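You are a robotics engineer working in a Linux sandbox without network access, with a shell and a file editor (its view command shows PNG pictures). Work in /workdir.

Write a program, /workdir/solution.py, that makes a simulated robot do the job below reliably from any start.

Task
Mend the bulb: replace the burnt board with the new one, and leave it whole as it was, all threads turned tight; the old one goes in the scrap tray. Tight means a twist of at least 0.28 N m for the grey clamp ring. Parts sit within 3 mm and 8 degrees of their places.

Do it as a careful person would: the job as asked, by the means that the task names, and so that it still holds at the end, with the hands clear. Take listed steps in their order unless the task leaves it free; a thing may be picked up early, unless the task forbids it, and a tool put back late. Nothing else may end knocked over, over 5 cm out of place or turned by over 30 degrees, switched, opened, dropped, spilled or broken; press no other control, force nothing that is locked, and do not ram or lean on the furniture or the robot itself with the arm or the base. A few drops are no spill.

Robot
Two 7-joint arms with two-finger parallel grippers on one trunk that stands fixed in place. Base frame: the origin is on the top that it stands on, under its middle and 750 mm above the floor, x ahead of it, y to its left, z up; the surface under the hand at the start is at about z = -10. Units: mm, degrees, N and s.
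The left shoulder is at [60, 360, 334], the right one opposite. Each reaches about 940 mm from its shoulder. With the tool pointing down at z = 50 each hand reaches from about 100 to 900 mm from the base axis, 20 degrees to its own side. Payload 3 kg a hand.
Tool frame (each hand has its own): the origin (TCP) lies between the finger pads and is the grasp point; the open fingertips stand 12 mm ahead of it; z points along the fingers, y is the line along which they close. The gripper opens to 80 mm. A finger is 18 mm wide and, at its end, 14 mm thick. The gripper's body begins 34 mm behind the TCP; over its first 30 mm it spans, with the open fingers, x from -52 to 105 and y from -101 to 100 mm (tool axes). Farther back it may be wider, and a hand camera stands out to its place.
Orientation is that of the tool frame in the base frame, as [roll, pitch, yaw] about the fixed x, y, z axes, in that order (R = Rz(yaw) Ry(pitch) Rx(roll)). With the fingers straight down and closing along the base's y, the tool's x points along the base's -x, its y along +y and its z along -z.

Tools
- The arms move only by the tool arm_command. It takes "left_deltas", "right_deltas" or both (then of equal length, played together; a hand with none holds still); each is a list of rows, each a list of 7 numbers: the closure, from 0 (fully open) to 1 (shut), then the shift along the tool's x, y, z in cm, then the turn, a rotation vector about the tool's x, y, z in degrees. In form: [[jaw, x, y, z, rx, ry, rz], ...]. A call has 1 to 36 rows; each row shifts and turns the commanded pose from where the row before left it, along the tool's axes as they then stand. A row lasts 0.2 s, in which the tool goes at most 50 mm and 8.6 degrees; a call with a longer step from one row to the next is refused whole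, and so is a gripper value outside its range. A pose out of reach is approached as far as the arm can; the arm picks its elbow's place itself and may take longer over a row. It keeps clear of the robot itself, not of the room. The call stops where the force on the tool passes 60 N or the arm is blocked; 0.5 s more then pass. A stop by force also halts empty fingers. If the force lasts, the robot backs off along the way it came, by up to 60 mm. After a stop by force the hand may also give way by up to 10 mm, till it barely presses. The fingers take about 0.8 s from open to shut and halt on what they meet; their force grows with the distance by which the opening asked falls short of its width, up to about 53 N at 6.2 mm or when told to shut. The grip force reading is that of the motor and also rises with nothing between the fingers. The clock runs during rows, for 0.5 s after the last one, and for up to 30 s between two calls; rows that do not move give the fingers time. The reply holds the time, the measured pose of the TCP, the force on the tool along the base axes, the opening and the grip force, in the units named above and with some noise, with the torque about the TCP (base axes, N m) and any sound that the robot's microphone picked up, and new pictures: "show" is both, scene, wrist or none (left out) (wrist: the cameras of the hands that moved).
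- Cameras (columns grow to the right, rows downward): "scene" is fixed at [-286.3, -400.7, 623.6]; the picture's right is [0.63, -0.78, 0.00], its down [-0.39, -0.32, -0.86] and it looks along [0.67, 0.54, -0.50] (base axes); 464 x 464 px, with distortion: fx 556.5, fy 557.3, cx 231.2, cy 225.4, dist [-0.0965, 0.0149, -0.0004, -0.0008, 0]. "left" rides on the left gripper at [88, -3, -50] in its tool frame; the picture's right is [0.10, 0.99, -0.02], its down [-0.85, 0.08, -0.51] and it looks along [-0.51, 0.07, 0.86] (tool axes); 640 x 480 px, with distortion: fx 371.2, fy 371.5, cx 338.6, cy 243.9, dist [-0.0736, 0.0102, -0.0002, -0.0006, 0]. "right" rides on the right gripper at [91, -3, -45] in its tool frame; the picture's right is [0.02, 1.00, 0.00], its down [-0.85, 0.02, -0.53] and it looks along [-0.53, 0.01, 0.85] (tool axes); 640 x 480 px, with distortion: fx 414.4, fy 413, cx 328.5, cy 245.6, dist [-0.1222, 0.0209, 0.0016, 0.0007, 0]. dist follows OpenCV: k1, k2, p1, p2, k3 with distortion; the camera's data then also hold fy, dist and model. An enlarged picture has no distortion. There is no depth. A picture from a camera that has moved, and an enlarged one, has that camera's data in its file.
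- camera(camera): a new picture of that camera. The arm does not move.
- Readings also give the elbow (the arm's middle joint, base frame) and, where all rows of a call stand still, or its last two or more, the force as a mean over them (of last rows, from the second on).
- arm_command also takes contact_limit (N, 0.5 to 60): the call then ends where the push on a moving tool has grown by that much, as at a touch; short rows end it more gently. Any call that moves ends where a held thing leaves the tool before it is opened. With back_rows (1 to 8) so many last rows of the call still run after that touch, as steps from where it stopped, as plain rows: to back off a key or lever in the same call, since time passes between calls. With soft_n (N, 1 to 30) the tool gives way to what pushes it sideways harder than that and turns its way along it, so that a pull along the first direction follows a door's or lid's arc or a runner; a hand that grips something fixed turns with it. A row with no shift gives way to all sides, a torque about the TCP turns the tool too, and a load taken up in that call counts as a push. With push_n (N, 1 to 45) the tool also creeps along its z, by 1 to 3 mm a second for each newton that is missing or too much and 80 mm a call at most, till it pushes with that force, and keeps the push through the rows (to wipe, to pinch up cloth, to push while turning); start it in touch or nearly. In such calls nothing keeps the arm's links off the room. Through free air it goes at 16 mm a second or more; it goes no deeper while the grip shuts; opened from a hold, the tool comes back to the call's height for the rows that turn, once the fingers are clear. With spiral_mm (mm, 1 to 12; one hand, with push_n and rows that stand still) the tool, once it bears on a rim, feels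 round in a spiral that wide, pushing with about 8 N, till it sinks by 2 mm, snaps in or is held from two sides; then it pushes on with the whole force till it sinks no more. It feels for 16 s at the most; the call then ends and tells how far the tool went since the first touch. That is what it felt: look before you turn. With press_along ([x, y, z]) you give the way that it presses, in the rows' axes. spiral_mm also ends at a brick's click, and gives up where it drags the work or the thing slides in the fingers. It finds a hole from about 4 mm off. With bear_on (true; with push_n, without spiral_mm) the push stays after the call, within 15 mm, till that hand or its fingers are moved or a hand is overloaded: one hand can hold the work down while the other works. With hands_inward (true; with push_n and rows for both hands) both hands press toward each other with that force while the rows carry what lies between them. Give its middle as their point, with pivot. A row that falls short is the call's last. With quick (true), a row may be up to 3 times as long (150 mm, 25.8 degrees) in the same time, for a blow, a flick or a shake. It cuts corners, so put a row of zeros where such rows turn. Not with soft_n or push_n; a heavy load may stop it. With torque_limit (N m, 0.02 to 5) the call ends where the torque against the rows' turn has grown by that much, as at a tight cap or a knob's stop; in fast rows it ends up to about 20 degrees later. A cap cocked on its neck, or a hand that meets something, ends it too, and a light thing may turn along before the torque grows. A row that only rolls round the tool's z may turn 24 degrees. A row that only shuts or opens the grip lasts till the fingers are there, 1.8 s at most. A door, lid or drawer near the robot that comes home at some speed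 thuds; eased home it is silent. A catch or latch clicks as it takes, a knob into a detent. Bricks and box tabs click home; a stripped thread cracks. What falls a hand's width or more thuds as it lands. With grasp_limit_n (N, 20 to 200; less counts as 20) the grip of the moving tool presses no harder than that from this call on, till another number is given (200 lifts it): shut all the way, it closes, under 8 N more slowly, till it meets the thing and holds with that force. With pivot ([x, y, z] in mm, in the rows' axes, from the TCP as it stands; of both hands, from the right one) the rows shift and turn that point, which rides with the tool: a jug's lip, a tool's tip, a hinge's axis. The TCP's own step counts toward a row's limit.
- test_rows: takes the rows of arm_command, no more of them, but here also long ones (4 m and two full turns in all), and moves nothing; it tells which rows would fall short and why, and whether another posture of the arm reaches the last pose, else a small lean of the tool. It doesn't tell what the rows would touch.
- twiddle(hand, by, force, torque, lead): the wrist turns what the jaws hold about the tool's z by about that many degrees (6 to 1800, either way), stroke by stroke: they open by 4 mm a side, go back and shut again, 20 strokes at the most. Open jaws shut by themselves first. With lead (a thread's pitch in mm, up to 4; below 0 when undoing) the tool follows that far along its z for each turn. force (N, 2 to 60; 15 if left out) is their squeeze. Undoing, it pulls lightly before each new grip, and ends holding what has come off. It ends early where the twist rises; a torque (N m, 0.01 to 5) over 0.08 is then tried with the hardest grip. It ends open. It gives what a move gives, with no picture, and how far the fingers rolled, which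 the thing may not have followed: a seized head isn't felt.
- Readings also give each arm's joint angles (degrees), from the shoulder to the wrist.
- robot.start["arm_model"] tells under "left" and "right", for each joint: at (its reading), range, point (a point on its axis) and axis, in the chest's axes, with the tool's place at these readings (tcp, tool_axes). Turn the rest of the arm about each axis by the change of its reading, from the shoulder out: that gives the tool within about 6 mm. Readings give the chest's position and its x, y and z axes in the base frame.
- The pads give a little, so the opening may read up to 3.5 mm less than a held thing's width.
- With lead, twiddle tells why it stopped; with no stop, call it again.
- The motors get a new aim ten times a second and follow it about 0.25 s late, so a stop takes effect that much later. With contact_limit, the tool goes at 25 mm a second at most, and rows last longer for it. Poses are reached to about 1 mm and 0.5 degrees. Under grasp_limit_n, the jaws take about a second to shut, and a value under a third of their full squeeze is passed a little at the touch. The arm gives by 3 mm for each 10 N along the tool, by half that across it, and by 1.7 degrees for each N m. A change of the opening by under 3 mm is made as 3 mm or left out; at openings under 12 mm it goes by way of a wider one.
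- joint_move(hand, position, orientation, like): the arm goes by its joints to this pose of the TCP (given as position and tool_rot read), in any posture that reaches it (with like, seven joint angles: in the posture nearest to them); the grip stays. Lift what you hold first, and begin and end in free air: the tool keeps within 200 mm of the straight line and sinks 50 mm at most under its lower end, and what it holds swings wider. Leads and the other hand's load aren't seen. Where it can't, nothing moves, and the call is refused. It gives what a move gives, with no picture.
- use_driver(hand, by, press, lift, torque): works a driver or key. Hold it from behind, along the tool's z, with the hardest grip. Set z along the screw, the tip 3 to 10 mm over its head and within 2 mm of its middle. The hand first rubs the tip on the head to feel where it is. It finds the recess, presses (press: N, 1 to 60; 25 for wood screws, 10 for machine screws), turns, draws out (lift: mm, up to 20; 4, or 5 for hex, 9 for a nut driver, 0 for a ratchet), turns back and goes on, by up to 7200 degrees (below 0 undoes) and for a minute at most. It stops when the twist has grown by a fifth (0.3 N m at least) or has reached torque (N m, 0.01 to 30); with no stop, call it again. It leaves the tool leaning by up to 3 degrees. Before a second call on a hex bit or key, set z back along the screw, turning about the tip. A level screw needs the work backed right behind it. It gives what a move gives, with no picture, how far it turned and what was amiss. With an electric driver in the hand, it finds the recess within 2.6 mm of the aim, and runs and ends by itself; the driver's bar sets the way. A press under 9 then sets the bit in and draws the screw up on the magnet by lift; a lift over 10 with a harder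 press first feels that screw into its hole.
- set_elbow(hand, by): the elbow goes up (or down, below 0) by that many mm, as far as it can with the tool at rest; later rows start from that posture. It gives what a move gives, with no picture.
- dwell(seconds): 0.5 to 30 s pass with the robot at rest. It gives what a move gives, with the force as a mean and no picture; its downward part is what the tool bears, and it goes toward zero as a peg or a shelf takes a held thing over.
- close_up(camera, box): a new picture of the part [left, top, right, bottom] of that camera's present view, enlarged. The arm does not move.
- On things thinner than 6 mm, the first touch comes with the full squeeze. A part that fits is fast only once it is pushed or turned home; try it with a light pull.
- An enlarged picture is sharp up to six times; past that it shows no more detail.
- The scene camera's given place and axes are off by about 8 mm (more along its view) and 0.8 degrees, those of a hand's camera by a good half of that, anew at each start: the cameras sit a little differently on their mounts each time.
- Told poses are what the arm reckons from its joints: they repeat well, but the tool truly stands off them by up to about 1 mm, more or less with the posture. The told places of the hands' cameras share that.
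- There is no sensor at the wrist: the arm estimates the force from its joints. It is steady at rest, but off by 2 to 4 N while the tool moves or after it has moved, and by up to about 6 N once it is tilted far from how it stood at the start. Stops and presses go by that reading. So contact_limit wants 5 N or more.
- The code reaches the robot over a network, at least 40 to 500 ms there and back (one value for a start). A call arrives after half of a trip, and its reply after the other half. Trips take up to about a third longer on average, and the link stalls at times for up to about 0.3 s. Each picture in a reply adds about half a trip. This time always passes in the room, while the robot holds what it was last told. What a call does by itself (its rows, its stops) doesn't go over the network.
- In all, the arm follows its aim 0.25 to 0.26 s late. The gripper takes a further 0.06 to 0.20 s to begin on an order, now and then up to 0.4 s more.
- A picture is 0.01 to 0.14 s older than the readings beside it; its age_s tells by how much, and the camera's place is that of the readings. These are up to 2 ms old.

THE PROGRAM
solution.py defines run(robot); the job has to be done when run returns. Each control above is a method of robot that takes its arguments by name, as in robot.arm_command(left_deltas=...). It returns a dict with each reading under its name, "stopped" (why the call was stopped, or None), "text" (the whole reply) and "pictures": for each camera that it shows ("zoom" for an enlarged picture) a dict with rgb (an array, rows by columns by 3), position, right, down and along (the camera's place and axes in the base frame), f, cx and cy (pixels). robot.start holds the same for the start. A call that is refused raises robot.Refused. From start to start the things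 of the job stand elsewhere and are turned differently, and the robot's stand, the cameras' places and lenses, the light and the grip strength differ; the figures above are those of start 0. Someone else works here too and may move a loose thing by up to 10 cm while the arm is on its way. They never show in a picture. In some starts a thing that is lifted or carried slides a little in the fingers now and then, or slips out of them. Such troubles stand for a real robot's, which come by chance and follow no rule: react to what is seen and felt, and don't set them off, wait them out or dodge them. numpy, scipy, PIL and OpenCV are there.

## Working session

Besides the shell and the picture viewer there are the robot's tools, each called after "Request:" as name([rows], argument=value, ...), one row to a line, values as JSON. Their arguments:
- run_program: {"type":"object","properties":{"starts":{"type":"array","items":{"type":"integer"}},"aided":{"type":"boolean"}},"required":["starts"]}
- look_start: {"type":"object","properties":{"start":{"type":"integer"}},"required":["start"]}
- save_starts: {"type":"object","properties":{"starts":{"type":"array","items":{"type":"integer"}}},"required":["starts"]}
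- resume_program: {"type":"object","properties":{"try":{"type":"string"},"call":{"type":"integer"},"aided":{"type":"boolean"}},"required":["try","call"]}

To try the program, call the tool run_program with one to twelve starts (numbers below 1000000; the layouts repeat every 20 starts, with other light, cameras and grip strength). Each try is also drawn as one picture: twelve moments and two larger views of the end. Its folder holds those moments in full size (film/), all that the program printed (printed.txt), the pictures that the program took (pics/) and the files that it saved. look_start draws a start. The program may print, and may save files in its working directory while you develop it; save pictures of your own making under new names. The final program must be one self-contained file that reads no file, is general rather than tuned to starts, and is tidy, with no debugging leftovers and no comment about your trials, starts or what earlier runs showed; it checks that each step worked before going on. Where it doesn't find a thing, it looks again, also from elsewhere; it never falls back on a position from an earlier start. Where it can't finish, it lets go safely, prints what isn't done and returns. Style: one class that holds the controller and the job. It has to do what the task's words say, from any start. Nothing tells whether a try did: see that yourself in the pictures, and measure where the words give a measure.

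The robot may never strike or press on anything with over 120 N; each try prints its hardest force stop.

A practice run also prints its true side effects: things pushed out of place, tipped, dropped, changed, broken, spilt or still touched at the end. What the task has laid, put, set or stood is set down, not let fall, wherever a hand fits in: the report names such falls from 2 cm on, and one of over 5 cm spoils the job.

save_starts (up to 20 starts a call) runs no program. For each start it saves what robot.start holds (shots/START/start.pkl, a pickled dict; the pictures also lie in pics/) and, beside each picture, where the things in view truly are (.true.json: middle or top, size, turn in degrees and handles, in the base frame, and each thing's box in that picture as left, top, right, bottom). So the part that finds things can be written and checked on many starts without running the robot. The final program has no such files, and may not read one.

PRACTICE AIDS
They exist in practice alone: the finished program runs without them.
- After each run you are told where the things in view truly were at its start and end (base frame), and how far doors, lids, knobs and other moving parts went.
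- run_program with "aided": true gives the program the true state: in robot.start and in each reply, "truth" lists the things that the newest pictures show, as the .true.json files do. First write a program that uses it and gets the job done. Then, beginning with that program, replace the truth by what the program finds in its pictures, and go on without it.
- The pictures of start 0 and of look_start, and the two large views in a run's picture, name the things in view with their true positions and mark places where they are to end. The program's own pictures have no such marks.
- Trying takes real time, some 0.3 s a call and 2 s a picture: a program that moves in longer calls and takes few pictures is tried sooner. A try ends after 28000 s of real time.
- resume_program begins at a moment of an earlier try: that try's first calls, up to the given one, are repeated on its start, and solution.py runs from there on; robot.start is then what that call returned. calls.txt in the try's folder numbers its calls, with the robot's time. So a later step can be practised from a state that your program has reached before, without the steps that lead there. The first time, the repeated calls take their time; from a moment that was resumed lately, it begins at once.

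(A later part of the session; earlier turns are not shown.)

```bash
cd /workdir/dev && cat p1_vision.py
```

```text
    # ------------------------------------------------------------------ pictures

    def make_view(self, picture, pose, width):
        """A picture with its lens, the hand's pose and the pixels that the fingers leave free."""
        camera = frame(picture["position"])
        camera[:3, :3] = np.transpose([picture["right"], picture["down"], picture["along"]])
        lens = np.array([[picture["f"], 0, picture["cx"]],
                         [0, picture.get("fy") or picture["f"], picture["cy"]], [0, 0, 1]])
        rgb = np.ascontiguousarray(picture["rgb"], np.uint8)
        view = SimpleNamespace(
            rgb=rgb, log=np.log(cv2.GaussianBlur(rgb.astype(np.float32), (0, 0), 1.0) + 4),
            lens=lens, dist=np.array(picture.get("dist", np.zeros(5)), float), told=camera,
            tool=hand_frame(pose), free=np.ones(rgb.shape[:2], np.uint8), masks=None, features=None)
        for side in (-1, 1):
            corners = [(face * x, side * (width / 2 + y), z) for face in (-1, 1)
                       for x, y, z in ((10, -1, 12.5), (10, 15, 12.5), (12, -2.5, 0), (13, -1, -26), (13, 30, -26))]
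            outline = self.project(view, transform(view.tool, corners))
            cv2.fillConvexPoly(view.free, cv2.convexHull(outline.astype(np.int32)), 0)
        return view

    def eye(self, view):
        """The camera's frame, corrected for how it sits on its mount."""
        return view.told @ self.mount

    def project(self, view, points):
        local = transform(inv(self.eye(view)), points)
        x, y = np.moveaxis(local[..., :2] / np.maximum(local[..., 2:], 1.0), -1, 0)
        k1, k2, p1, p2, k3 = view.dist
        r2 = np.minimum(x * x + y * y, 3.0)
        gain = 1 + r2 * (k1 + r2 * (k2 + r2 * k3)) + 2 * np.clip(p1 * y + p2 * x, -0.02, 0.02)
        return np.stack([x * gain + p2 * r2, y * gain + p1 * r2], -1) * view.lens.diagonal()[:2] + view.lens[:2, 2]

    @staticmethod
    def rays(view, pixels):
        """Unit rays through pixels, in the camera's axes."""
        flat = cv2.undistortPoints(np.array(pixels, float).reshape(-1, 1, 2), view.lens, view.dist)[:, 0]
        return unit(np.c_[flat, np.ones(len(flat))])

    def sample(self, view, points, *images):
        """Whether each point is in sight, and what the images hold there."""
        column, row = np.moveaxis(np.rint(self.project(view, points)).astype(int), -1, 0)
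        rows, columns = view.free.shape
        inside = (row > 2) & (row < rows - 3) & (column > 2) & (column < columns - 3)
        row, column = row * inside, column * inside
        return [inside & (view.free[row, column] > 0)] + [image[row, column] for image in images]

    # ------------------------------------------------------------------ colours

    @staticmethod
    def tones(view):
        """Green over red, green over blue, and brightness, all as logarithms."""
        red, green, blue = np.moveaxis(view.log, -1, 0)
        return np.dstack([green - red, green - blue, (red + green + blue) / 3])

    def learn_colours(self, views):
        """Takes the table's colour, and that of white things, from views of the whole bench."""
        whites, tables = [], []
        for view in views:
            tones = self.tones(view)[::3, ::3][view.rgb[::3, ::3].max(-1) < 245]
            table = np.median(tones[abs(tones[:, 2] - np.percentile(tones[:, 2], 35)) < 0.2], 0)
            tables.append(table)
            whites.append(tones[tones[:, 2] > table[2] + 0.5])
        self.white = np.median(np.concatenate(whites), 0) * [1, 1, 0]
        self.table_tone = np.median(tables, 0) - self.white

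    def masks(self, view):
        """The pixels of each kind of surface."""
        if view.masks is None:
            cyan, yellow, level = np.moveaxis(cv2.blur(self.tones(view), (3, 3)) - self.white, -1, 0)
            table_cyan, table_yellow, table_level = self.table_tone
            green = (cyan + 1.3 * yellow) / (table_cyan + 1.3 * table_yellow)
            plain = np.hypot(cyan - table_cyan, yellow - table_yellow) < 0.06
            level = level - (np.median(level[plain]) if plain.mean() > 0.03 else table_level)
            grey = (abs(cyan - 0.02) < 0.08) & (green < 0.5)
            paint = ((green > 0.55) & (abs(cyan - table_cyan + 0.03) < 0.17) & (level < 0.35)
                     & (yellow > 0.4 * table_yellow) & (yellow < table_yellow + 0.2))
            worn = ((abs(cyan - table_cyan + 0.18) < 0.18) & (abs(level) < 0.42)
                    & (yellow > max(0.12, 0.75 * table_yellow)))
            table = ndimage.binary_propagation(ndimage.binary_erosion(paint, iterations=4), mask=paint | worn)
            table |= ~ndimage.binary_propagation(ndimage.binary_erosion(~table, iterations=4), mask=~table)
            white = grey & (abs(yellow + 0.02) < 0.14) & (level > 0.2)
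            blue = (cyan - yellow > 0.2) & (yellow < -0.07)
            brown = (cyan < -0.1) & (cyan + yellow > -0.15) & (level < 0.1)
            view.masks = {
                "table": ndimage.binary_erosion(table, iterations=4), "green": paint, "blue": blue, "white": white,
                "red": (cyan < -0.55) & (cyan + yellow < -0.3),
                "grey": grey & (abs(yellow + 0.1) < 0.08) & (level < 0.3),
                "new": ndimage.binary_closing(white | blue, iterations=6),
                "burnt": ndimage.binary_closing(brown | grey & (level < -0.5), iterations=6)}
        return view.masks

    def share(self, views, kind, points):
        """The share of the views in which each point shows this kind of surface."""
        hits, seen = np.zeros((2,) + points.shape[:-1])
        for view in views:
            visible, hit = self.sample(view, points, self.masks(view)[kind])
            hits += hit & visible
            seen += visible
        return hits / np.maximum(seen, min(2, len(views)))

    def layer(self, height):
        """The map's cells at a height over the table."""
        cells = np.moveaxis(np.indices(MAP_CELLS), 0, -1) * CELL + MAP_CORNER
        return np.dstack([cells, np.full(MAP_CELLS, self.table + height)])

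    # ------------------------------------------------------------------ calibration

    def matches(self, views):
        """Features seen in two views: both view numbers, both rays, and whether they are on the table."""
        sift = cv2.SIFT_create(1200, contrastThreshold=0.02, enable_precise_upscale=True)
        for view in views:
            if view.features is None:
                grey = cv2.createCLAHE(2, (4, 4)).apply(cv2.cvtColor(view.rgb, cv2.COLOR_RGB2GRAY))
                keys, marks = sift.detectAndCompute(grey, cv2.erode(view.free, np.ones((25, 25))))
                pixels = np.array([key.pt for key in keys])
                table = cv2.blur(self.masks(view)["table"].astype(np.float32), (15, 15))
                view.features = (self.rays(view, pixels), np.sqrt(marks / marks.sum(1, keepdims=True)),
                                 table[tuple(pixels.astype(int).T[::-1])] > 0.8)
        found = []
        for (i, a), (j, b) in combinations(enumerate(views), 2):
            nearest = cv2.BFMatcher().knnMatch(a.features[1], b.features[1], k=2)
            pairs = [(m.queryIdx, m.trainIdx) for m, other in nearest if m.distance < 0.78 * other.distance]
            if len(pairs) < 8 or norm(a.told[:3, 3] - b.told[:3, 3]) < 30:
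                continue
            first, second = np.transpose(pairs)
            rows = np.c_[np.tile([i, j], (len(pairs), 1)), a.features[0][first], b.features[0][second],
                         a.features[2][first]]
            miss = self.skew(rows[:, 2:5] @ a.told[:3, :3].T, rows[:, 5:8] @ b.told[:3, :3].T,
                             b.told[:3, 3] - a.told[:3, 3])
            rows = rows[abs(miss) < 0.05]
            if len(rows) >= 8:
                found.append(rows[::max(1, len(rows) // 60)])
        if len(found) < 6:
            raise RuntimeError("the pictures have too little in common to check the camera")
        return np.concatenate(found)

    @staticmethod
    def skew(first, second, baseline):
        """The angle (radians) by which two rays miss each other."""
        across = np.cross(unit(baseline), first), np.cross(unit(baseline), second)
        return (across[0] * second).sum(-1) / np.hypot(norm(across[0], axis=-1), norm(across[1], axis=-1))

    def calibrate(self, views):
        """Finds how the camera sits on its mount, and the table's height, from matched features."""
        found = self.matches(views)
        first, second = found[:, :2].astype(int).T
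        told = np.array([view.told for view in views])
        mount_spread, view_spread = np.repeat([5.0, 0.5], 3), np.repeat([0.3, 0.04], 3)

        def sight_lines(errors):
            each = errors[:6] * mount_spread + errors[6:].reshape(-1, 6) * view_spread
            axes = told[:, :3, :3] @ Rotation.from_rotvec(each[:, 3:], degrees=True).as_matrix()
            eyes = told[:, :3, 3] + np.einsum("nij,nj->ni", told[:, :3, :3], each[:, :3])
            return (np.einsum("nij,nj->ni", axes[first], found[:, 2:5]),
                    np.einsum("nij,nj->ni", axes[second], found[:, 5:8]), eyes[second] - eyes[first], eyes[first])

        def misfit(errors, tolerance):
            miss = self.skew(*sight_lines(errors)[:3])
            return np.r_[np.sign(miss) * np.sqrt(np.log1p((miss / tolerance) ** 2)), errors]

        errors = np.zeros(6 + 6 * len(views))
        for tolerance in (0.01, 0.003, 0.0012):
            errors = least_squares(misfit, errors, args=(tolerance,), max_nfev=12).x
        self.mount = frame(*(errors[:6] * mount_spread).reshape(2, 3))
        a, b, baseline, eyes = sight_lines(errors)
        normal = np.cross(a, b)
        heights = eyes[:, 2] + a[:, 2] * (np.cross(baseline, b) * normal).sum(1) / (normal ** 2).sum(1)
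        heights = heights[(found[:, 8] > 0) & (abs(self.skew(a, b, baseline)) < 0.002) & (abs(heights) < 40)]
        if len(heights) < 10:
            raise RuntimeError("the table's height is not known")
        self.table = np.median(heights)

    # ------------------------------------------------------------------ fitting round parts

    @staticmethod
    def outline(tubes, eye):
        """The visible edge points of a part and their directions, in its frame."""
        angles = np.arange(0, 360, 7.5)
        facing, distance = np.degrees(np.arctan2(eye[1], eye[0])), norm(eye[:2])
        points, tangents = [], []
        for inner, outer, foot, top, edge in tubes:
            for radius, height in product((inner, outer), [foot] if edge else [foot, top]):
                if radius > 0:
                    points.append(circle(radius, height, angles))
                    tangents.append(circle(1, 0, angles + 90))
            if edge:
                core, along = circle(outer - edge, top - edge, angles), circle(1, 0, angles + 90)
                bulge = unit(np.cross(along, eye - core))
                bulge *= np.sign(bulge[:, 2:])
                outward = (bulge[:, :2] * core[:, :2]).sum(1) > 0
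                points.append((core + edge * bulge)[outward])
                tangents.append(along[outward])
            if distance > outer:
                for side in (-1, 1):
                    limb = facing + side * np.degrees(np.arccos(outer / distance))
                    points.append(circle(outer, np.arange(foot + 1, top - edge, 2.0), limb))
                    tangents.append(np.tile([0, 0, 1.0], (len(points[-1]), 1)))
        points, tangents = np.concatenate(points), np.concatenate(tangents)
        sight = points[:, None] + unit(eye - points)[:, None] * np.arange(0, 70, 0.7)[:, None]
        visible = tube_distance(tubes, sight).min(1) > -0.2
        return points[visible], tangents[visible]

    def edges(self, view, tubes, place, reach):
        """Outline points in sight, their normals, and how far along these an edge lies (nan: none)."""
        eye = self.eye(view)[:3, 3]
        points, tangents = self.outline(tubes, transform(inv(place), eye))
        points, tangents = transform(place, points), tangents @ place[:3, :3].T
        visible = self.sample(view, points)[0]
        points, tangents = points[visible], tangents[visible]
        normals = unit(np.cross(tangents, points - eye))
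        if not len(points):
            return np.zeros((0, 7))
        pixel = norm(points.mean(0) - eye) / view.lens[0, 0]
        step = max(pixel, 0.15, reach / 8)
        offsets = np.arange(-20, 21) * step
        profile = 0
        for along in (-2, 0, 2):
            line = (points + along * step * tangents)[:, None] + normals[:, None] * offsets[:, None]
            profile = profile + cv2.remap(view.log, self.project(view, line).astype(np.float32), None,
                                          cv2.INTER_LINEAR, borderMode=cv2.BORDER_REPLICATE) / 3
        contrast = norm(profile[:, 3:-1] - profile[:, 1:-3], axis=-1)
        slope = norm(np.exp(profile[:, 2:]) - np.exp(profile[:, :-2]), axis=-1)
        before, here, after = slope[:, :-2], slope[:, 1:-1], slope[:, 2:]
        at = offsets[2:-2] + step * (after - before) / np.maximum(4 * here - 2 * before - 2 * after, 1e-6)
        merit = (here >= np.maximum(before, after)) * (contrast > 0.05) * contrast / (contrast + 0.15)
        merit = merit * np.exp(-0.5 * (at / max(reach, pixel)) ** 2)
        best = np.arange(len(points)), merit.argmax(1)
        return np.c_[points, normals, np.where(merit[best] > 0.01, at[best], np.nan)]

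    def fit(self, views, tubes, place, spread, axes=np.eye(3), reach=4.0):
        """Moves a part's model onto the edges in the views.

        spread tells how far it may shift along and turn about the axes, and grow.
        Gives the place, the growth and the share of the outline that lies on an edge.
        """
        tubes, spread = np.array(tubes, float), np.array(spread, float)
        moved, growth = np.zeros(7), 1.0
        for window in np.geomspace(reach, 0.4, 8):
            found = np.concatenate([self.edges(view, tubes * growth, place, window) for view in views])
            points, normals, offsets = np.split(found[np.isfinite(found[:, 6])], [3, 6], axis=1)
            if len(points) < 15:
                return place, growth, 0.0
            arms = points - place[:3, 3]
            slopes = np.c_[normals @ axes, np.radians(np.cross(arms, normals) @ axes), (arms * normals).sum(1)] * spread
            change = np.zeros(7)
            for _ in range(4):
                misses = offsets[:, 0] - slopes @ change
                weighted = slopes.T / (window ** 2 + 4 * misses ** 2)
                change = np.linalg.solve(weighted @ slopes + np.eye(7), weighted @ offsets[:, 0] - moved)
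            moved += change
            change = change * spread
            place = frame(place[:3, 3] + axes @ change[:3], axes @ change[3:6]) @ frame(-place[:3, 3]) @ place
            growth *= 1 + change[6]
        return place, growth, (abs(misses) < 0.6).sum() / len(found)
```

```bash
cd /workdir/dev && cat p2_find.py
```

```text
    # ------------------------------------------------------------------ finding things

    @staticmethod
    def peaks(score, least, count):
        """The indices of the highest separate peaks of a score over the map."""
        found = np.argwhere((score == ndimage.maximum_filter(score, 11)) & (score > least))
        return sorted(map(tuple, found), key=lambda cell: -score[cell])[:count]

    def find_bulb(self, views):
        """A white dome over a blue vice: sets the bulb's frame, its size and the way its plate lies."""
        white, blue = self.share(views, "white", self.layer(105)), self.share(views, "blue", self.layer(32))
        score = (cv2.blur(white, (7, 7)) - cv2.blur(white, (25, 25))) * cv2.blur(blue, (13, 13))
        fits = []
        for cell, size in product(self.peaks(score, 0.01, 3), (0.9, 0.95, 1.0, 1.05, 1.1)):
            guess = frame(self.layer(FLANGE_HEIGHT * size)[cell])
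            place, growth, support = self.fit(views, np.multiply(HEAD, size), guess, [8, 8, 8, 0, 0, 0, 0.05], reach=6)
            fits.append((support, size * growth, place))
        support, self.size, self.bulb = max(fits, key=lambda fit: fit[0], default=(0, 1.0, None))
        if support < 0.55:
            return False
        rim = np.clip(circle(100, 10, np.arange(0, 360, 4)), [-64, -44, 0], [64, 44, 10]) * self.size
        plates = [frame([*self.bulb[:2, 3], self.table], [0, 0, yaw]) for yaw in range(0, 180, 2)]
        self.plate = min(plates, key=lambda plate: self.share(views, "green", transform(plate, rim)).sum())
        return True

    def find_tray(self, views):
        """The red tray: sets its frame and its half length and width."""
        labels, count = ndimage.label(self.share(views, "red", self.layer(20)) > 0.6)
        for label in range(1, count + 1):
            cells = self.layer(0)[labels == label][:, :2].astype(np.float32)
            middle, sides, yaw = cv2.minAreaRect(cells)
            if 60 < min(sides) and 85 < max(sides) < 170 and len(cells) * CELL ** 2 > 0.8 * np.prod(sides):
                self.tray = frame([*middle, self.table], [0, 0, yaw])
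                self.tray_half = np.array(sides) / 2 + 1
                return True
        return False

    def sightings(self, part, views, near):
        """Places where something of a part's colour and size lies, the likeliest first."""
        heights = np.arange(5, 200, 10)
        points = np.stack([self.layer(height) for height in heights], 2)
        share = self.share(views, part.colour, points)
        span, rise = 2 * int(part.radius * 0.8 / CELL) + 1, int(part.radius / 5) + 1
        inner = ndimage.uniform_filter(share, (span, span, 1))
        around = ndimage.uniform_filter(share, (2 * span + 3, 2 * span + 3, 1))
        score = inner * (inner - np.maximum(around, np.roll(inner, -rise, 2)))
        aside = norm(points[..., :2] - self.bulb[:2, 3], axis=-1)
        score[(heights > np.where(aside < 60, 130, 45)) | (aside < 35) & (heights < 75)] = 0
        score[ndimage.binary_erosion(self.solid[:, :, 16], iterations=3)] = 0
        score *= (score > 0.05) * np.exp(-norm(points[..., :2] - near[:2], axis=-1) / 600)
        return [points[cell] for cell in self.peaks(score, 0, 4)]

    def recognise(self, part, views, centre):
        """How a part lies near a point, on whichever face, and how well that fits the views."""
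        cube = centre + np.moveaxis(np.mgrid[-28:29, -28:29, -28:29], 0, -1) * 2.5
        hull = ndimage.gaussian_filter(self.share(views, part.colour, cube) ** 2 * (cube[..., 2] > self.table - 3), 0.8)
        tilts = [(tilt, yaw) for tilt in range(0, 181, 15)
                 for yaw in np.linspace(0, 360, 1 + int(23 * np.sin(np.radians(tilt))), endpoint=False)]
        turns = Rotation.from_rotvec([circle(tilt, 0, yaw) for tilt, yaw in tilts], degrees=True)
        skins = np.einsum("nij,pj->npi", turns.as_matrix(), part.skin - part.middle)
        middles = np.zeros((len(tilts), 3))
        for step in (16, 8, 8, 4, 4, 4, 2, 2, 2, 1, 1):
            options = middles[:, None] + step * np.r_[np.zeros((1, 3)), np.eye(3), -np.eye(3)]
            cells = np.moveaxis(options[:, :, None] + skins[:, None], -1, 0) / 2.5 + 28
            cover = ndimage.map_coordinates(hull, cells, order=1).mean(-1)
            middles = options[np.arange(len(tilts)), cover.argmax(1)]
        results = []
        for i in {0, len(tilts) - 1, *np.argsort(-cover.max(1))[:10]}:
            guess = frame(centre + middles[i], turns[i].as_rotvec(degrees=True)) @ frame(-part.middle)
            place, _, support = self.fit(views, part.tubes, guess, [5, 5, 5, 8, 8, 8, 0], reach=3)
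            results.append((place, support * self.cover(part, views, place)))
        return max(results, key=lambda result: result[1])

    def cover(self, part, views, place):
        """The share of a part so placed that shows its colour."""
        skin = transform(place, part.middle + 0.92 * (part.skin - part.middle))
        seen = np.concatenate([self.sample(view, skin, self.masks(view)[part.colour]) for view in views], 1)
        return seen.all(0).sum() / max(seen[0].sum(), 20)

    def yellow_spots(self, view, place, radius):
        """The rays to small yellow things near a frame, and where they cross its x-y plane."""
        eye = self.eye(view)
        yellow = view.log[..., :2].min(-1) - view.log[..., 2]
        visible, around = self.sample(view, transform(place, circle(18, 0, np.arange(0, 360, 5))), yellow)
        plain = np.clip(np.median(around[visible]), -0.1, 0.2) if visible.any() else 0
        _, _, stats, pixels = cv2.connectedComponentsWithStats((yellow > plain + 0.4).astype(np.uint8))
        rays = self.rays(view, np.nan_to_num(pixels)) @ eye[:3, :3].T
        depths = (place[:3, 3] - eye[:3, 3]) @ place[:3, 2] / (rays @ place[:3, 2])
        areas = stats[:, cv2.CC_STAT_AREA] * (depths / view.lens[0, 0]) ** 2 * (rays @ eye[:3, 2]) ** 3
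        spots = transform(inv(place), eye[:3, 3] + rays * depths[:, None])[:, :2]
        keep = (areas > 2.5) & (areas < 25) & (norm(spots, axis=1) < radius)
        return rays[keep], spots[keep]

    def fit_leds(self, view, guess, spread, axes=np.eye(3)):
        """The new board's place from its ring of LEDs, with x through its holes; None if not there."""
        leds = circle(LED_RADIUS, 2.0, np.arange(15, 360, 30)) * self.size
        rays, spots = self.yellow_spots(view, guess @ frame([0, 0, leds[0, 2]]), 32)
        spots, pattern = spots @ [1, 1j], leds[:, :2] @ [1, 1j]
        best, place = 3.0, None
        for (a, b), other in product(combinations(spots, 2), pattern[[2, 3, 4, -2, -3, -4]]):
            turn = (b - a) / (other - pattern[0])
            middle = a - turn * pattern[0]
            merit = np.exp(-abs(middle + turn * pattern[:, None] - spots).min(1) ** 2 / 2).sum()
            if merit > best and abs(abs(turn) - 1) < 0.15:
                best, place = merit, guess @ frame([middle.real, middle.imag, 0], [0, 0, np.angle(turn, deg=True)])
        if place is None:
            return None

        def placed(change):
            change = (change * spread).reshape(2, 3) @ axes.T
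            return frame(place[:3, 3] + change[0], change[1]) @ frame(-place[:3, 3]) @ place

        def misses(change):
            lines = transform(placed(change), leds) - self.eye(view)[:3, 3]
            return np.cross(lines[:, None], rays)

        change = np.zeros(6)
        for tolerance in (3.0, 1.2, 0.5):
            pairs = norm(misses(change), axis=-1) < tolerance
            if pairs.sum() < 4:
                return None
            change = least_squares(lambda x: np.r_[misses(x)[pairs].ravel() / 0.1, x], change, loss="soft_l1").x
        options = [placed(change) @ frame(turn=[0, 0, spin]) for spin in range(0, 180, 30)]
        return max(options, key=lambda option: self.chip_match(view, option) + 8 * abs(option[:3, 0] @ guess[:3, 0]))

    def chip_match(self, view, place):
        """How well a board so placed has its black chips and its holes where the view shows them."""
        x, y = np.mgrid[-13:13.1:0.5, -13:13.1:0.5].reshape(2, -1)
        chips, holes = (abs(x) < 2.7) & (abs(abs(y) - 10) < 1.7), np.hypot(abs(x) - PIN_RADIUS, y) < 1.8
        points = np.c_[x, y, 1.5 + chips] * self.size
        eye = transform(inv(place), self.eye(view)[:3, 3])
        sight = points[:, None] + unit(eye - points)[:, None] * np.arange(40)[:, None]
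        visible, level = self.sample(view, transform(place, points), view.log[..., 0])
        visible &= tube_distance(self.new.tubes[1:], sight).min(1) > 0.6
        if not visible.any():
            return 0.0
        dark = np.clip((np.percentile(level[visible], 70) - level - 0.5) * 3, -1, 1)
        return dark[visible & chips].sum() + np.maximum(dark[visible & holes], 0).sum()

    def find_pins(self, views):
        """The frame of the board's seat, with x through the two pins; None if they are not seen."""
        level = self.bulb @ frame([0, 0, (SEAT_HEIGHT + 4) * self.size])
        sights, first = [], None
        for view in views:
            rays, spots = self.yellow_spots(view, level, (PIN_RADIUS + 4) * self.size)
            if len(spots) == 2:
                first = spots[0] if first is None else first
                sights.append((self.eye(view)[:3, 3], rays[np.argsort(spots @ first)]))
        if len(sights) < 2:
            return None
        pins = []
        for side in (0, 1):
            across = [(np.eye(3) - np.outer(rays[side], rays[side]), eye) for eye, rays in sights]
            pins.append(np.linalg.solve(sum(a for a, _ in across), sum(a @ eye for a, eye in across)))
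        line, middle = pins[1] - pins[0], np.mean(pins, 0)
        if abs(norm(line) - 2 * PIN_RADIUS * self.size) > 2:
            return None
        return frame([*middle[:2], self.bulb[2, 3] + SEAT_HEIGHT * self.size],
                     [0, 0, np.degrees(np.arctan2(line[1], line[0]))])

    # ------------------------------------------------------------------ the room

    def carve(self, views):
        """Marks as empty all space through which the views show the table; the rest may be solid."""
        for view in views:
            cells = np.argwhere(~self.empty)
            points = cells * CELL + [*MAP_CORNER, self.table + CELL]
            self.empty[tuple(cells.T)] = np.all(self.sample(view, points, self.masks(view)["table"]), 0)
        standing = np.logical_and.accumulate(~self.empty, 2)
        self.solid = ndimage.maximum_filter(standing, (15, 15, 1)) & ~self.empty

    def chart(self):
        """Takes the robot and the things of the job out of the map; works out the distance to the rest."""
        cells = self.layer(0)
        ahead, aside = cells[..., 0], abs(cells[..., 1])
        self.empty[(ahead < 90) | (ahead < 185) & (aside > 220)] = True
        self.empty[norm(cells[..., :2] - self.bulb[:2, 3], axis=-1) < 88 * self.size] = True
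        self.empty[(abs(transform(inv(self.tray), cells)[..., :2]) < self.tray_half + 18).all(-1), :24] = True
        if self.new.place is not None:
            self.empty[norm(cells[..., :2] - self.new.place[:2, 3], axis=-1) < 36, :16] = True
        self.carve([])
        # A rod too thin to be seen may stand up from the top of a thing.
        tops = self.solid.sum(2)
        tops *= (tops == ndimage.maximum_filter(tops, 11)) & (tops >= 11)
        self.solid |= np.arange(self.solid.shape[2]) < 2 * ndimage.maximum_filter(tops, 5)[..., None]
        self.distances = ndimage.distance_transform_edt(~self.solid, CELL).astype(np.float32)
```

```bash
cd /workdir/dev && cat p3_move.py
```

```text
    def room(self, points, ignore=None):
        """How far points are from the robot's own stands and from everything on the table."""
        cells = np.moveaxis((points - [*MAP_CORNER, self.table + CELL]) / CELL, -1, 0)
        over = np.maximum(cells[2] - MAP_LAYERS + 1, 0) * CELL
        gaps = [np.hypot(ndimage.map_coordinates(self.distances, cells, order=1, mode="nearest"), over) - 8,
                585 - points[..., 0], tube_distance([(0, 62, -20, 150, 0), (0, 45, 0, 900, 0)], points)]
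        for mirror in MIRROR.values():
            stand = points - SHOULDER * mirror[:3] * [1, 1, 0]
            gaps += [tube_distance([(0, 85, -20, 420, 0)], stand), block_distance([100, 112], 2, stand)]
        fixture, tray = transform(inv(self.plate), points), transform(inv(self.tray), points)
        gaps += [block_distance(np.multiply([66, 46], self.size), 15, fixture),
                 block_distance(np.multiply([37, 31], self.size), 42, fixture),
                 tube_distance(np.multiply([(0, 20, -45, 0, 0), (0, 29, -15, 0, 0), SOCKET[1]], self.size),
                               points - self.bulb[:3, 3]),
                 np.maximum(block_distance(self.tray_half, 26, tray),
                            np.minimum(-block_distance(self.tray_half - 5, 999, tray), tray[..., 2] - 4))]
        gaps += [tube_distance(part.tubes, transform(inv(part.place), points))
                 for part in (self.dome, self.ring, self.old, self.new) if part.place is not None and part is not ignore]
        return np.min(gaps, 0)

    # ------------------------------------------------------------------ planning

    def wrists(self, tools):
        """Where the wrist stands from the shoulder, in the arm's usual posture."""
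        axis = tools[:, :3, 2]
        flange = tools[:, :3, 3] - 207 * axis - SHOULDER * MIRROR[self.hand][:3]
        return flange - 88 * unit(flange - axis * (flange * axis).sum(1, keepdims=True))

    def slack(self, poses):
        """How far hand poses are from the ends of the arm's reach and of the wrist's turn."""
        wrists = self.wrists(hand_frame(poses))
        turn = (poses[:, 3] - heading(wrists)) * MIRROR[self.hand][3]
        folded = np.hypot(norm(wrists[:, :2], axis=1), np.maximum(wrists[:, 2], 0))
        return np.min([folded - 218, 680 - norm(wrists, axis=1), turn + 90, 160 - turn], 0)

    def clearance(self, poses, opening, ignore=None):
        """How freely the arm, the hand and what it holds stand at these poses."""
        tools, half = hand_frame(poses), opening / 2
        fingers = [(x, side * (half + y), z, radius) for side in (-1, 1) for x, y, z, radius in (
            (-6, 4, 8, 4), (6, 4, 8, 4), (-6, 11, 8, 4), (6, 11, 8, 4), (0, 10, -6, 11), (0, 15, -23, 13))]
        load = []
        if self.held is not None and self.held is not ignore:
            load = [(*point, 2) for point in transform(self.in_hand, self.held.skin[::2])]
        spheres = np.array(fingers + load + list(HAND))
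        wrists = self.wrists(tools)
        span = norm(wrists, axis=1, keepdims=True)
        foot = np.clip((span ** 2 + 327 ** 2 - 393 ** 2) / (2 * span), -326, 326)
        elbows = unit(wrists) * foot + unit([0, 0, 1] - wrists * wrists[:, 2:] / span ** 2) * np.sqrt(327 ** 2 - foot ** 2)
        forearm = wrists[:, None] + (elbows - wrists)[:, None] * np.linspace(0, 0.6, 4)[:, None]
        points = np.concatenate([np.einsum("nij,pj->npi", tools[:, :3, :3], spheres[:, :3]) + tools[:, None, :3, 3],
                                 forearm + SHOULDER * MIRROR[self.hand][:3]], 1)
        radii = np.r_[spheres[:, 3], [85] * 4]
        gaps = np.minimum(self.room(points, ignore) - radii, 2 * (points[..., 2] - radii - self.table))
        gaps[:, :len(fingers)] *= 3
        return gaps.min(1)

    def merits(self, poses, opening, ignore=None, lift=0):
        """How good poses are that are come down to from a lift above; minus infinity if they won't do."""
        both = np.concatenate([poses, poses + lift * UP])
        merit = np.full(len(both), -np.inf)
        slack = self.slack(both)
        if (slack > 0).any():
            gaps = self.clearance(both[slack > 0], opening, ignore)
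            merit[slack > 0] = np.where(gaps > LEAST_CLEARANCE, np.minimum(gaps, 28), -np.inf)
        return (merit + 0.3 * np.minimum(slack, 30)).reshape(2, -1).min(0)

    def allowed(self, waypoints):
        """Whether the robot says that the hand can go through these poses."""
        rows = self.rows(along([self.aim, *waypoints], 200, 40))
        return "fall short" not in self.robot.test_rows(**{f"{self.hand}_deltas": rows})["text"]

    def routes(self, goal):
        """Free ways to a pose, the lowest and straightest first."""
        start, width = self.aim, self.width()
        sideways = np.r_[unit(np.cross(goal[:3] - start[:3] + [0, 0.1, 0], [0, 0, 1])), 0, 0, 0]
        leaving, arriving = np.minimum(self.clearance(np.array([start, goal]), width) - 1.5, 15)
        crossing = max(min(leaving, arriving), LEAST_CLEARANCE - 1.5)
        least_slack = min(self.slack(np.array([start, goal])).min(), 0) - 3
        for rise, detour in sorted(product(range(0, 330, 20), (0, -60, 60, -130, 130)),
                                   key=lambda option: 2 * option[0] + abs(option[1])):
            across = np.array([start, (start + goal) / 2 + detour * sideways, goal])
            across[:, 2] = max(start[2], goal[2]) + rise
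            legs = [along(leg, 8, 4) for leg in ([start, across[0]], across, [across[2], goal])]
            if all(self.slack(leg).min() > least_slack and self.clearance(leg, width).min() > need
                   for leg, need in zip(legs, (min(leaving, 3), crossing, min(arriving, LEAST_CLEARANCE)))):
                yield [*across, goal]

    def approach(self, poses, merits, lift=0):
        """Brings the hand to a lift above the best of the poses that it can get to; gives that pose."""
        merits = np.array(merits, float)
        for _ in range(25):
            if not np.isfinite(merits).any():
                break
            pose = poses[merits.argmax()]
            merits[merits.argmax()] = -np.inf
            for _, route in zip(range(2), self.routes(pose + lift * UP)):
                if self.allowed([*route, pose]):
                    self.drive(*route, step=30 if self.held else 40)
                    self.aim = self.aim + 0.4 * (self.measured() - self.aim)
                    return pose.copy()
            merits -= 8 * np.exp(-norm(poses - pose, axis=1) / 30)
        raise RuntimeError("the hand finds no free way")

    def travel(self, pose):
        self.approach(np.array([pose], float), [0])

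    # ------------------------------------------------------------------ the arm

    def read(self, name):
        return np.array(self.reply[f"{self.hand}_{name}"], float)

    def width(self):
        return float(self.read("grip_width"))

    def measured(self):
        roll, pitch, yaw = self.read("tool_rot")
        return np.r_[self.read("position"), self.aim[3:] + wrap([yaw - 180, -pitch, roll - 180] - self.aim[3:])]

    def rows(self, poses):
        """The rows that lead through these poses, and one at rest."""
        tools = hand_frame([*poses, poses[-1]])
        steps = inv(tools[:-1]) @ tools[1:]
        turns = Rotation.from_matrix(steps[:, :3, :3]).as_rotvec(degrees=True)
        return np.c_[np.full(len(steps), 1 - self.opening / 80), steps[:, :3, 3] / 10, turns].tolist()

    def drive(self, *waypoints, step=40, turn=8, **limits):
        """Moves the hand through the waypoints; tells whether a limit ended the move early."""
        poses = along([self.aim, *waypoints], step, turn)
        for first in range(0, max(len(poses) - 1, 1), 35):
            stretch = poses[first:first + 36]
            self.reply = self.robot.arm_command(**{f"{self.hand}_deltas": self.rows(stretch)}, **limits)
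            self.listen()
            stopped, short = self.reply["stopped"], "out of reach" in self.reply["text"]
            self.aim = self.measured() if stopped or short else stretch[-1]
            self.check_grip()
            if short or stopped and "asked" not in stopped:
                raise RuntimeError(f"the arm did not get there: {stopped or 'out of reach'}")
            if stopped:
                if "contact_limit" in limits:
                    line = along(stretch, 0.1, turn)
                    self.aim = line[norm(line - self.aim, axis=1).argmin()]
                return True
        return False

    def listen(self):
        """Notes whether the dome's catch was last heard to take or to let go."""
        for word in re.findall(r"pop|snap", self.reply["text"].partition("heard")[2]):
            self.snapped = word == "snap"

    def check_grip(self):
        if self.held is not None and self.width() < 0.7 * self.held_width:
            part, self.held = self.held, None
            part.last_seen = self.aim[:3]
            raise RuntimeError(f"the {part.name} slipped out of the fingers")

    def set_jaws(self, opening, force=200):
        self.opening = min(opening, 80.0)
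        self.drive(grasp_limit_n=force)

    def feel_down(self, pose, force=7, step=4):
        """Goes slowly to a pose; tells whether the hand touched something on the way."""
        return self.drive(pose, step=step, contact_limit=force)

    def take_over(self, hand):
        """Goes on with this hand, lifted above everything on the bench."""
        self.hand, self.aim = hand, np.zeros(6)
        self.aim = self.measured()
        self.drive(self.aim + max(400 - self.aim[2], 0) * UP)

    # ------------------------------------------------------------------ looking

    def look(self):
        """A view from the hand's camera; what the hand holds is left out of it."""
        view = self.make_view(self.robot.camera(camera=self.hand)["pictures"][self.hand], self.measured(), self.width())
        self.camera = SimpleNamespace(on_tool=inv(view.tool) @ view.told, lens=view.lens, shape=view.free.shape)
        if self.held is not None:
            outline = self.project(view, transform(view.tool @ self.in_hand, 1.15 * self.held.skin))
            cv2.fillConvexPoly(view.free, cv2.convexHull(outline.astype(np.int32)), 0)
        return view

    def look_closely(self, point, radius):
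        """An enlarged view of what lies within a radius of a point."""
        local = transform(inv(hand_frame(self.measured()) @ self.camera.on_tool @ self.mount), point)
        whole = np.array(self.camera.shape[::-1])
        half = whole * np.clip(radius * self.camera.lens[0, 0] / local[2] / whole[1], 0.09, 0.5)
        middle = np.clip((self.camera.lens @ local)[:2] / local[2], half, whole - half)
        reply = self.robot.close_up(camera=self.hand, box=[int(edge) for edge in (*middle - half, *middle + half)])
        return self.make_view(reply["pictures"]["zoom"], self.measured(), self.width())

    def look_around(self, point, distance, count, radius=None):
        """Views of a point from several sides; enlarged ones if a radius is given."""
        options = np.array(list(product(YAWS[::2], (-15, 0, 15, 30), (1, 1.25, 1.6, 2.1))))
        poses = np.zeros((len(options), 6))
        poses[:, 3:5] = options[:, :2]
        cameras = hand_frame(poses) @ self.camera.on_tool
        sights = cameras[:, :3, :3] @ unit(np.array([0, -0.08, 1]))
        poses[:, :3] = point - cameras[:, :3, 3] - sights * distance * options[:, 2:]
        lines = point - sights[:, None] * np.linspace(45, distance * options[:, 2:], 25, axis=1)
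        merits = (self.merits(poses, self.width()) - 25 * options[:, 2] - 0.1 * abs(options[:, 1])
                  + 1.5 * np.clip(self.room(lines).min(1), -20, 15))
        views, apart = [], np.full(len(poses), 50.0)
        for _ in range(count):
            self.approach(poses, merits + apart - 0.04 * norm(poses - self.aim, axis=1))
            views.append(self.look() if radius is None else self.look_closely(point, radius))
            cosines = np.clip(sights @ unit(point - views[-1].told[:3, 3]), -1, 1)
            apart = np.minimum(apart, np.degrees(np.arccos(cosines)))
        return views

    def sweep(self, poses):
        """Views of the whole bench from high above it."""
        views = []
        for pose in poses * MIRROR[self.hand]:
            if self.allowed([pose]):
                self.drive(pose)
                views.append(self.look())
        return views
```

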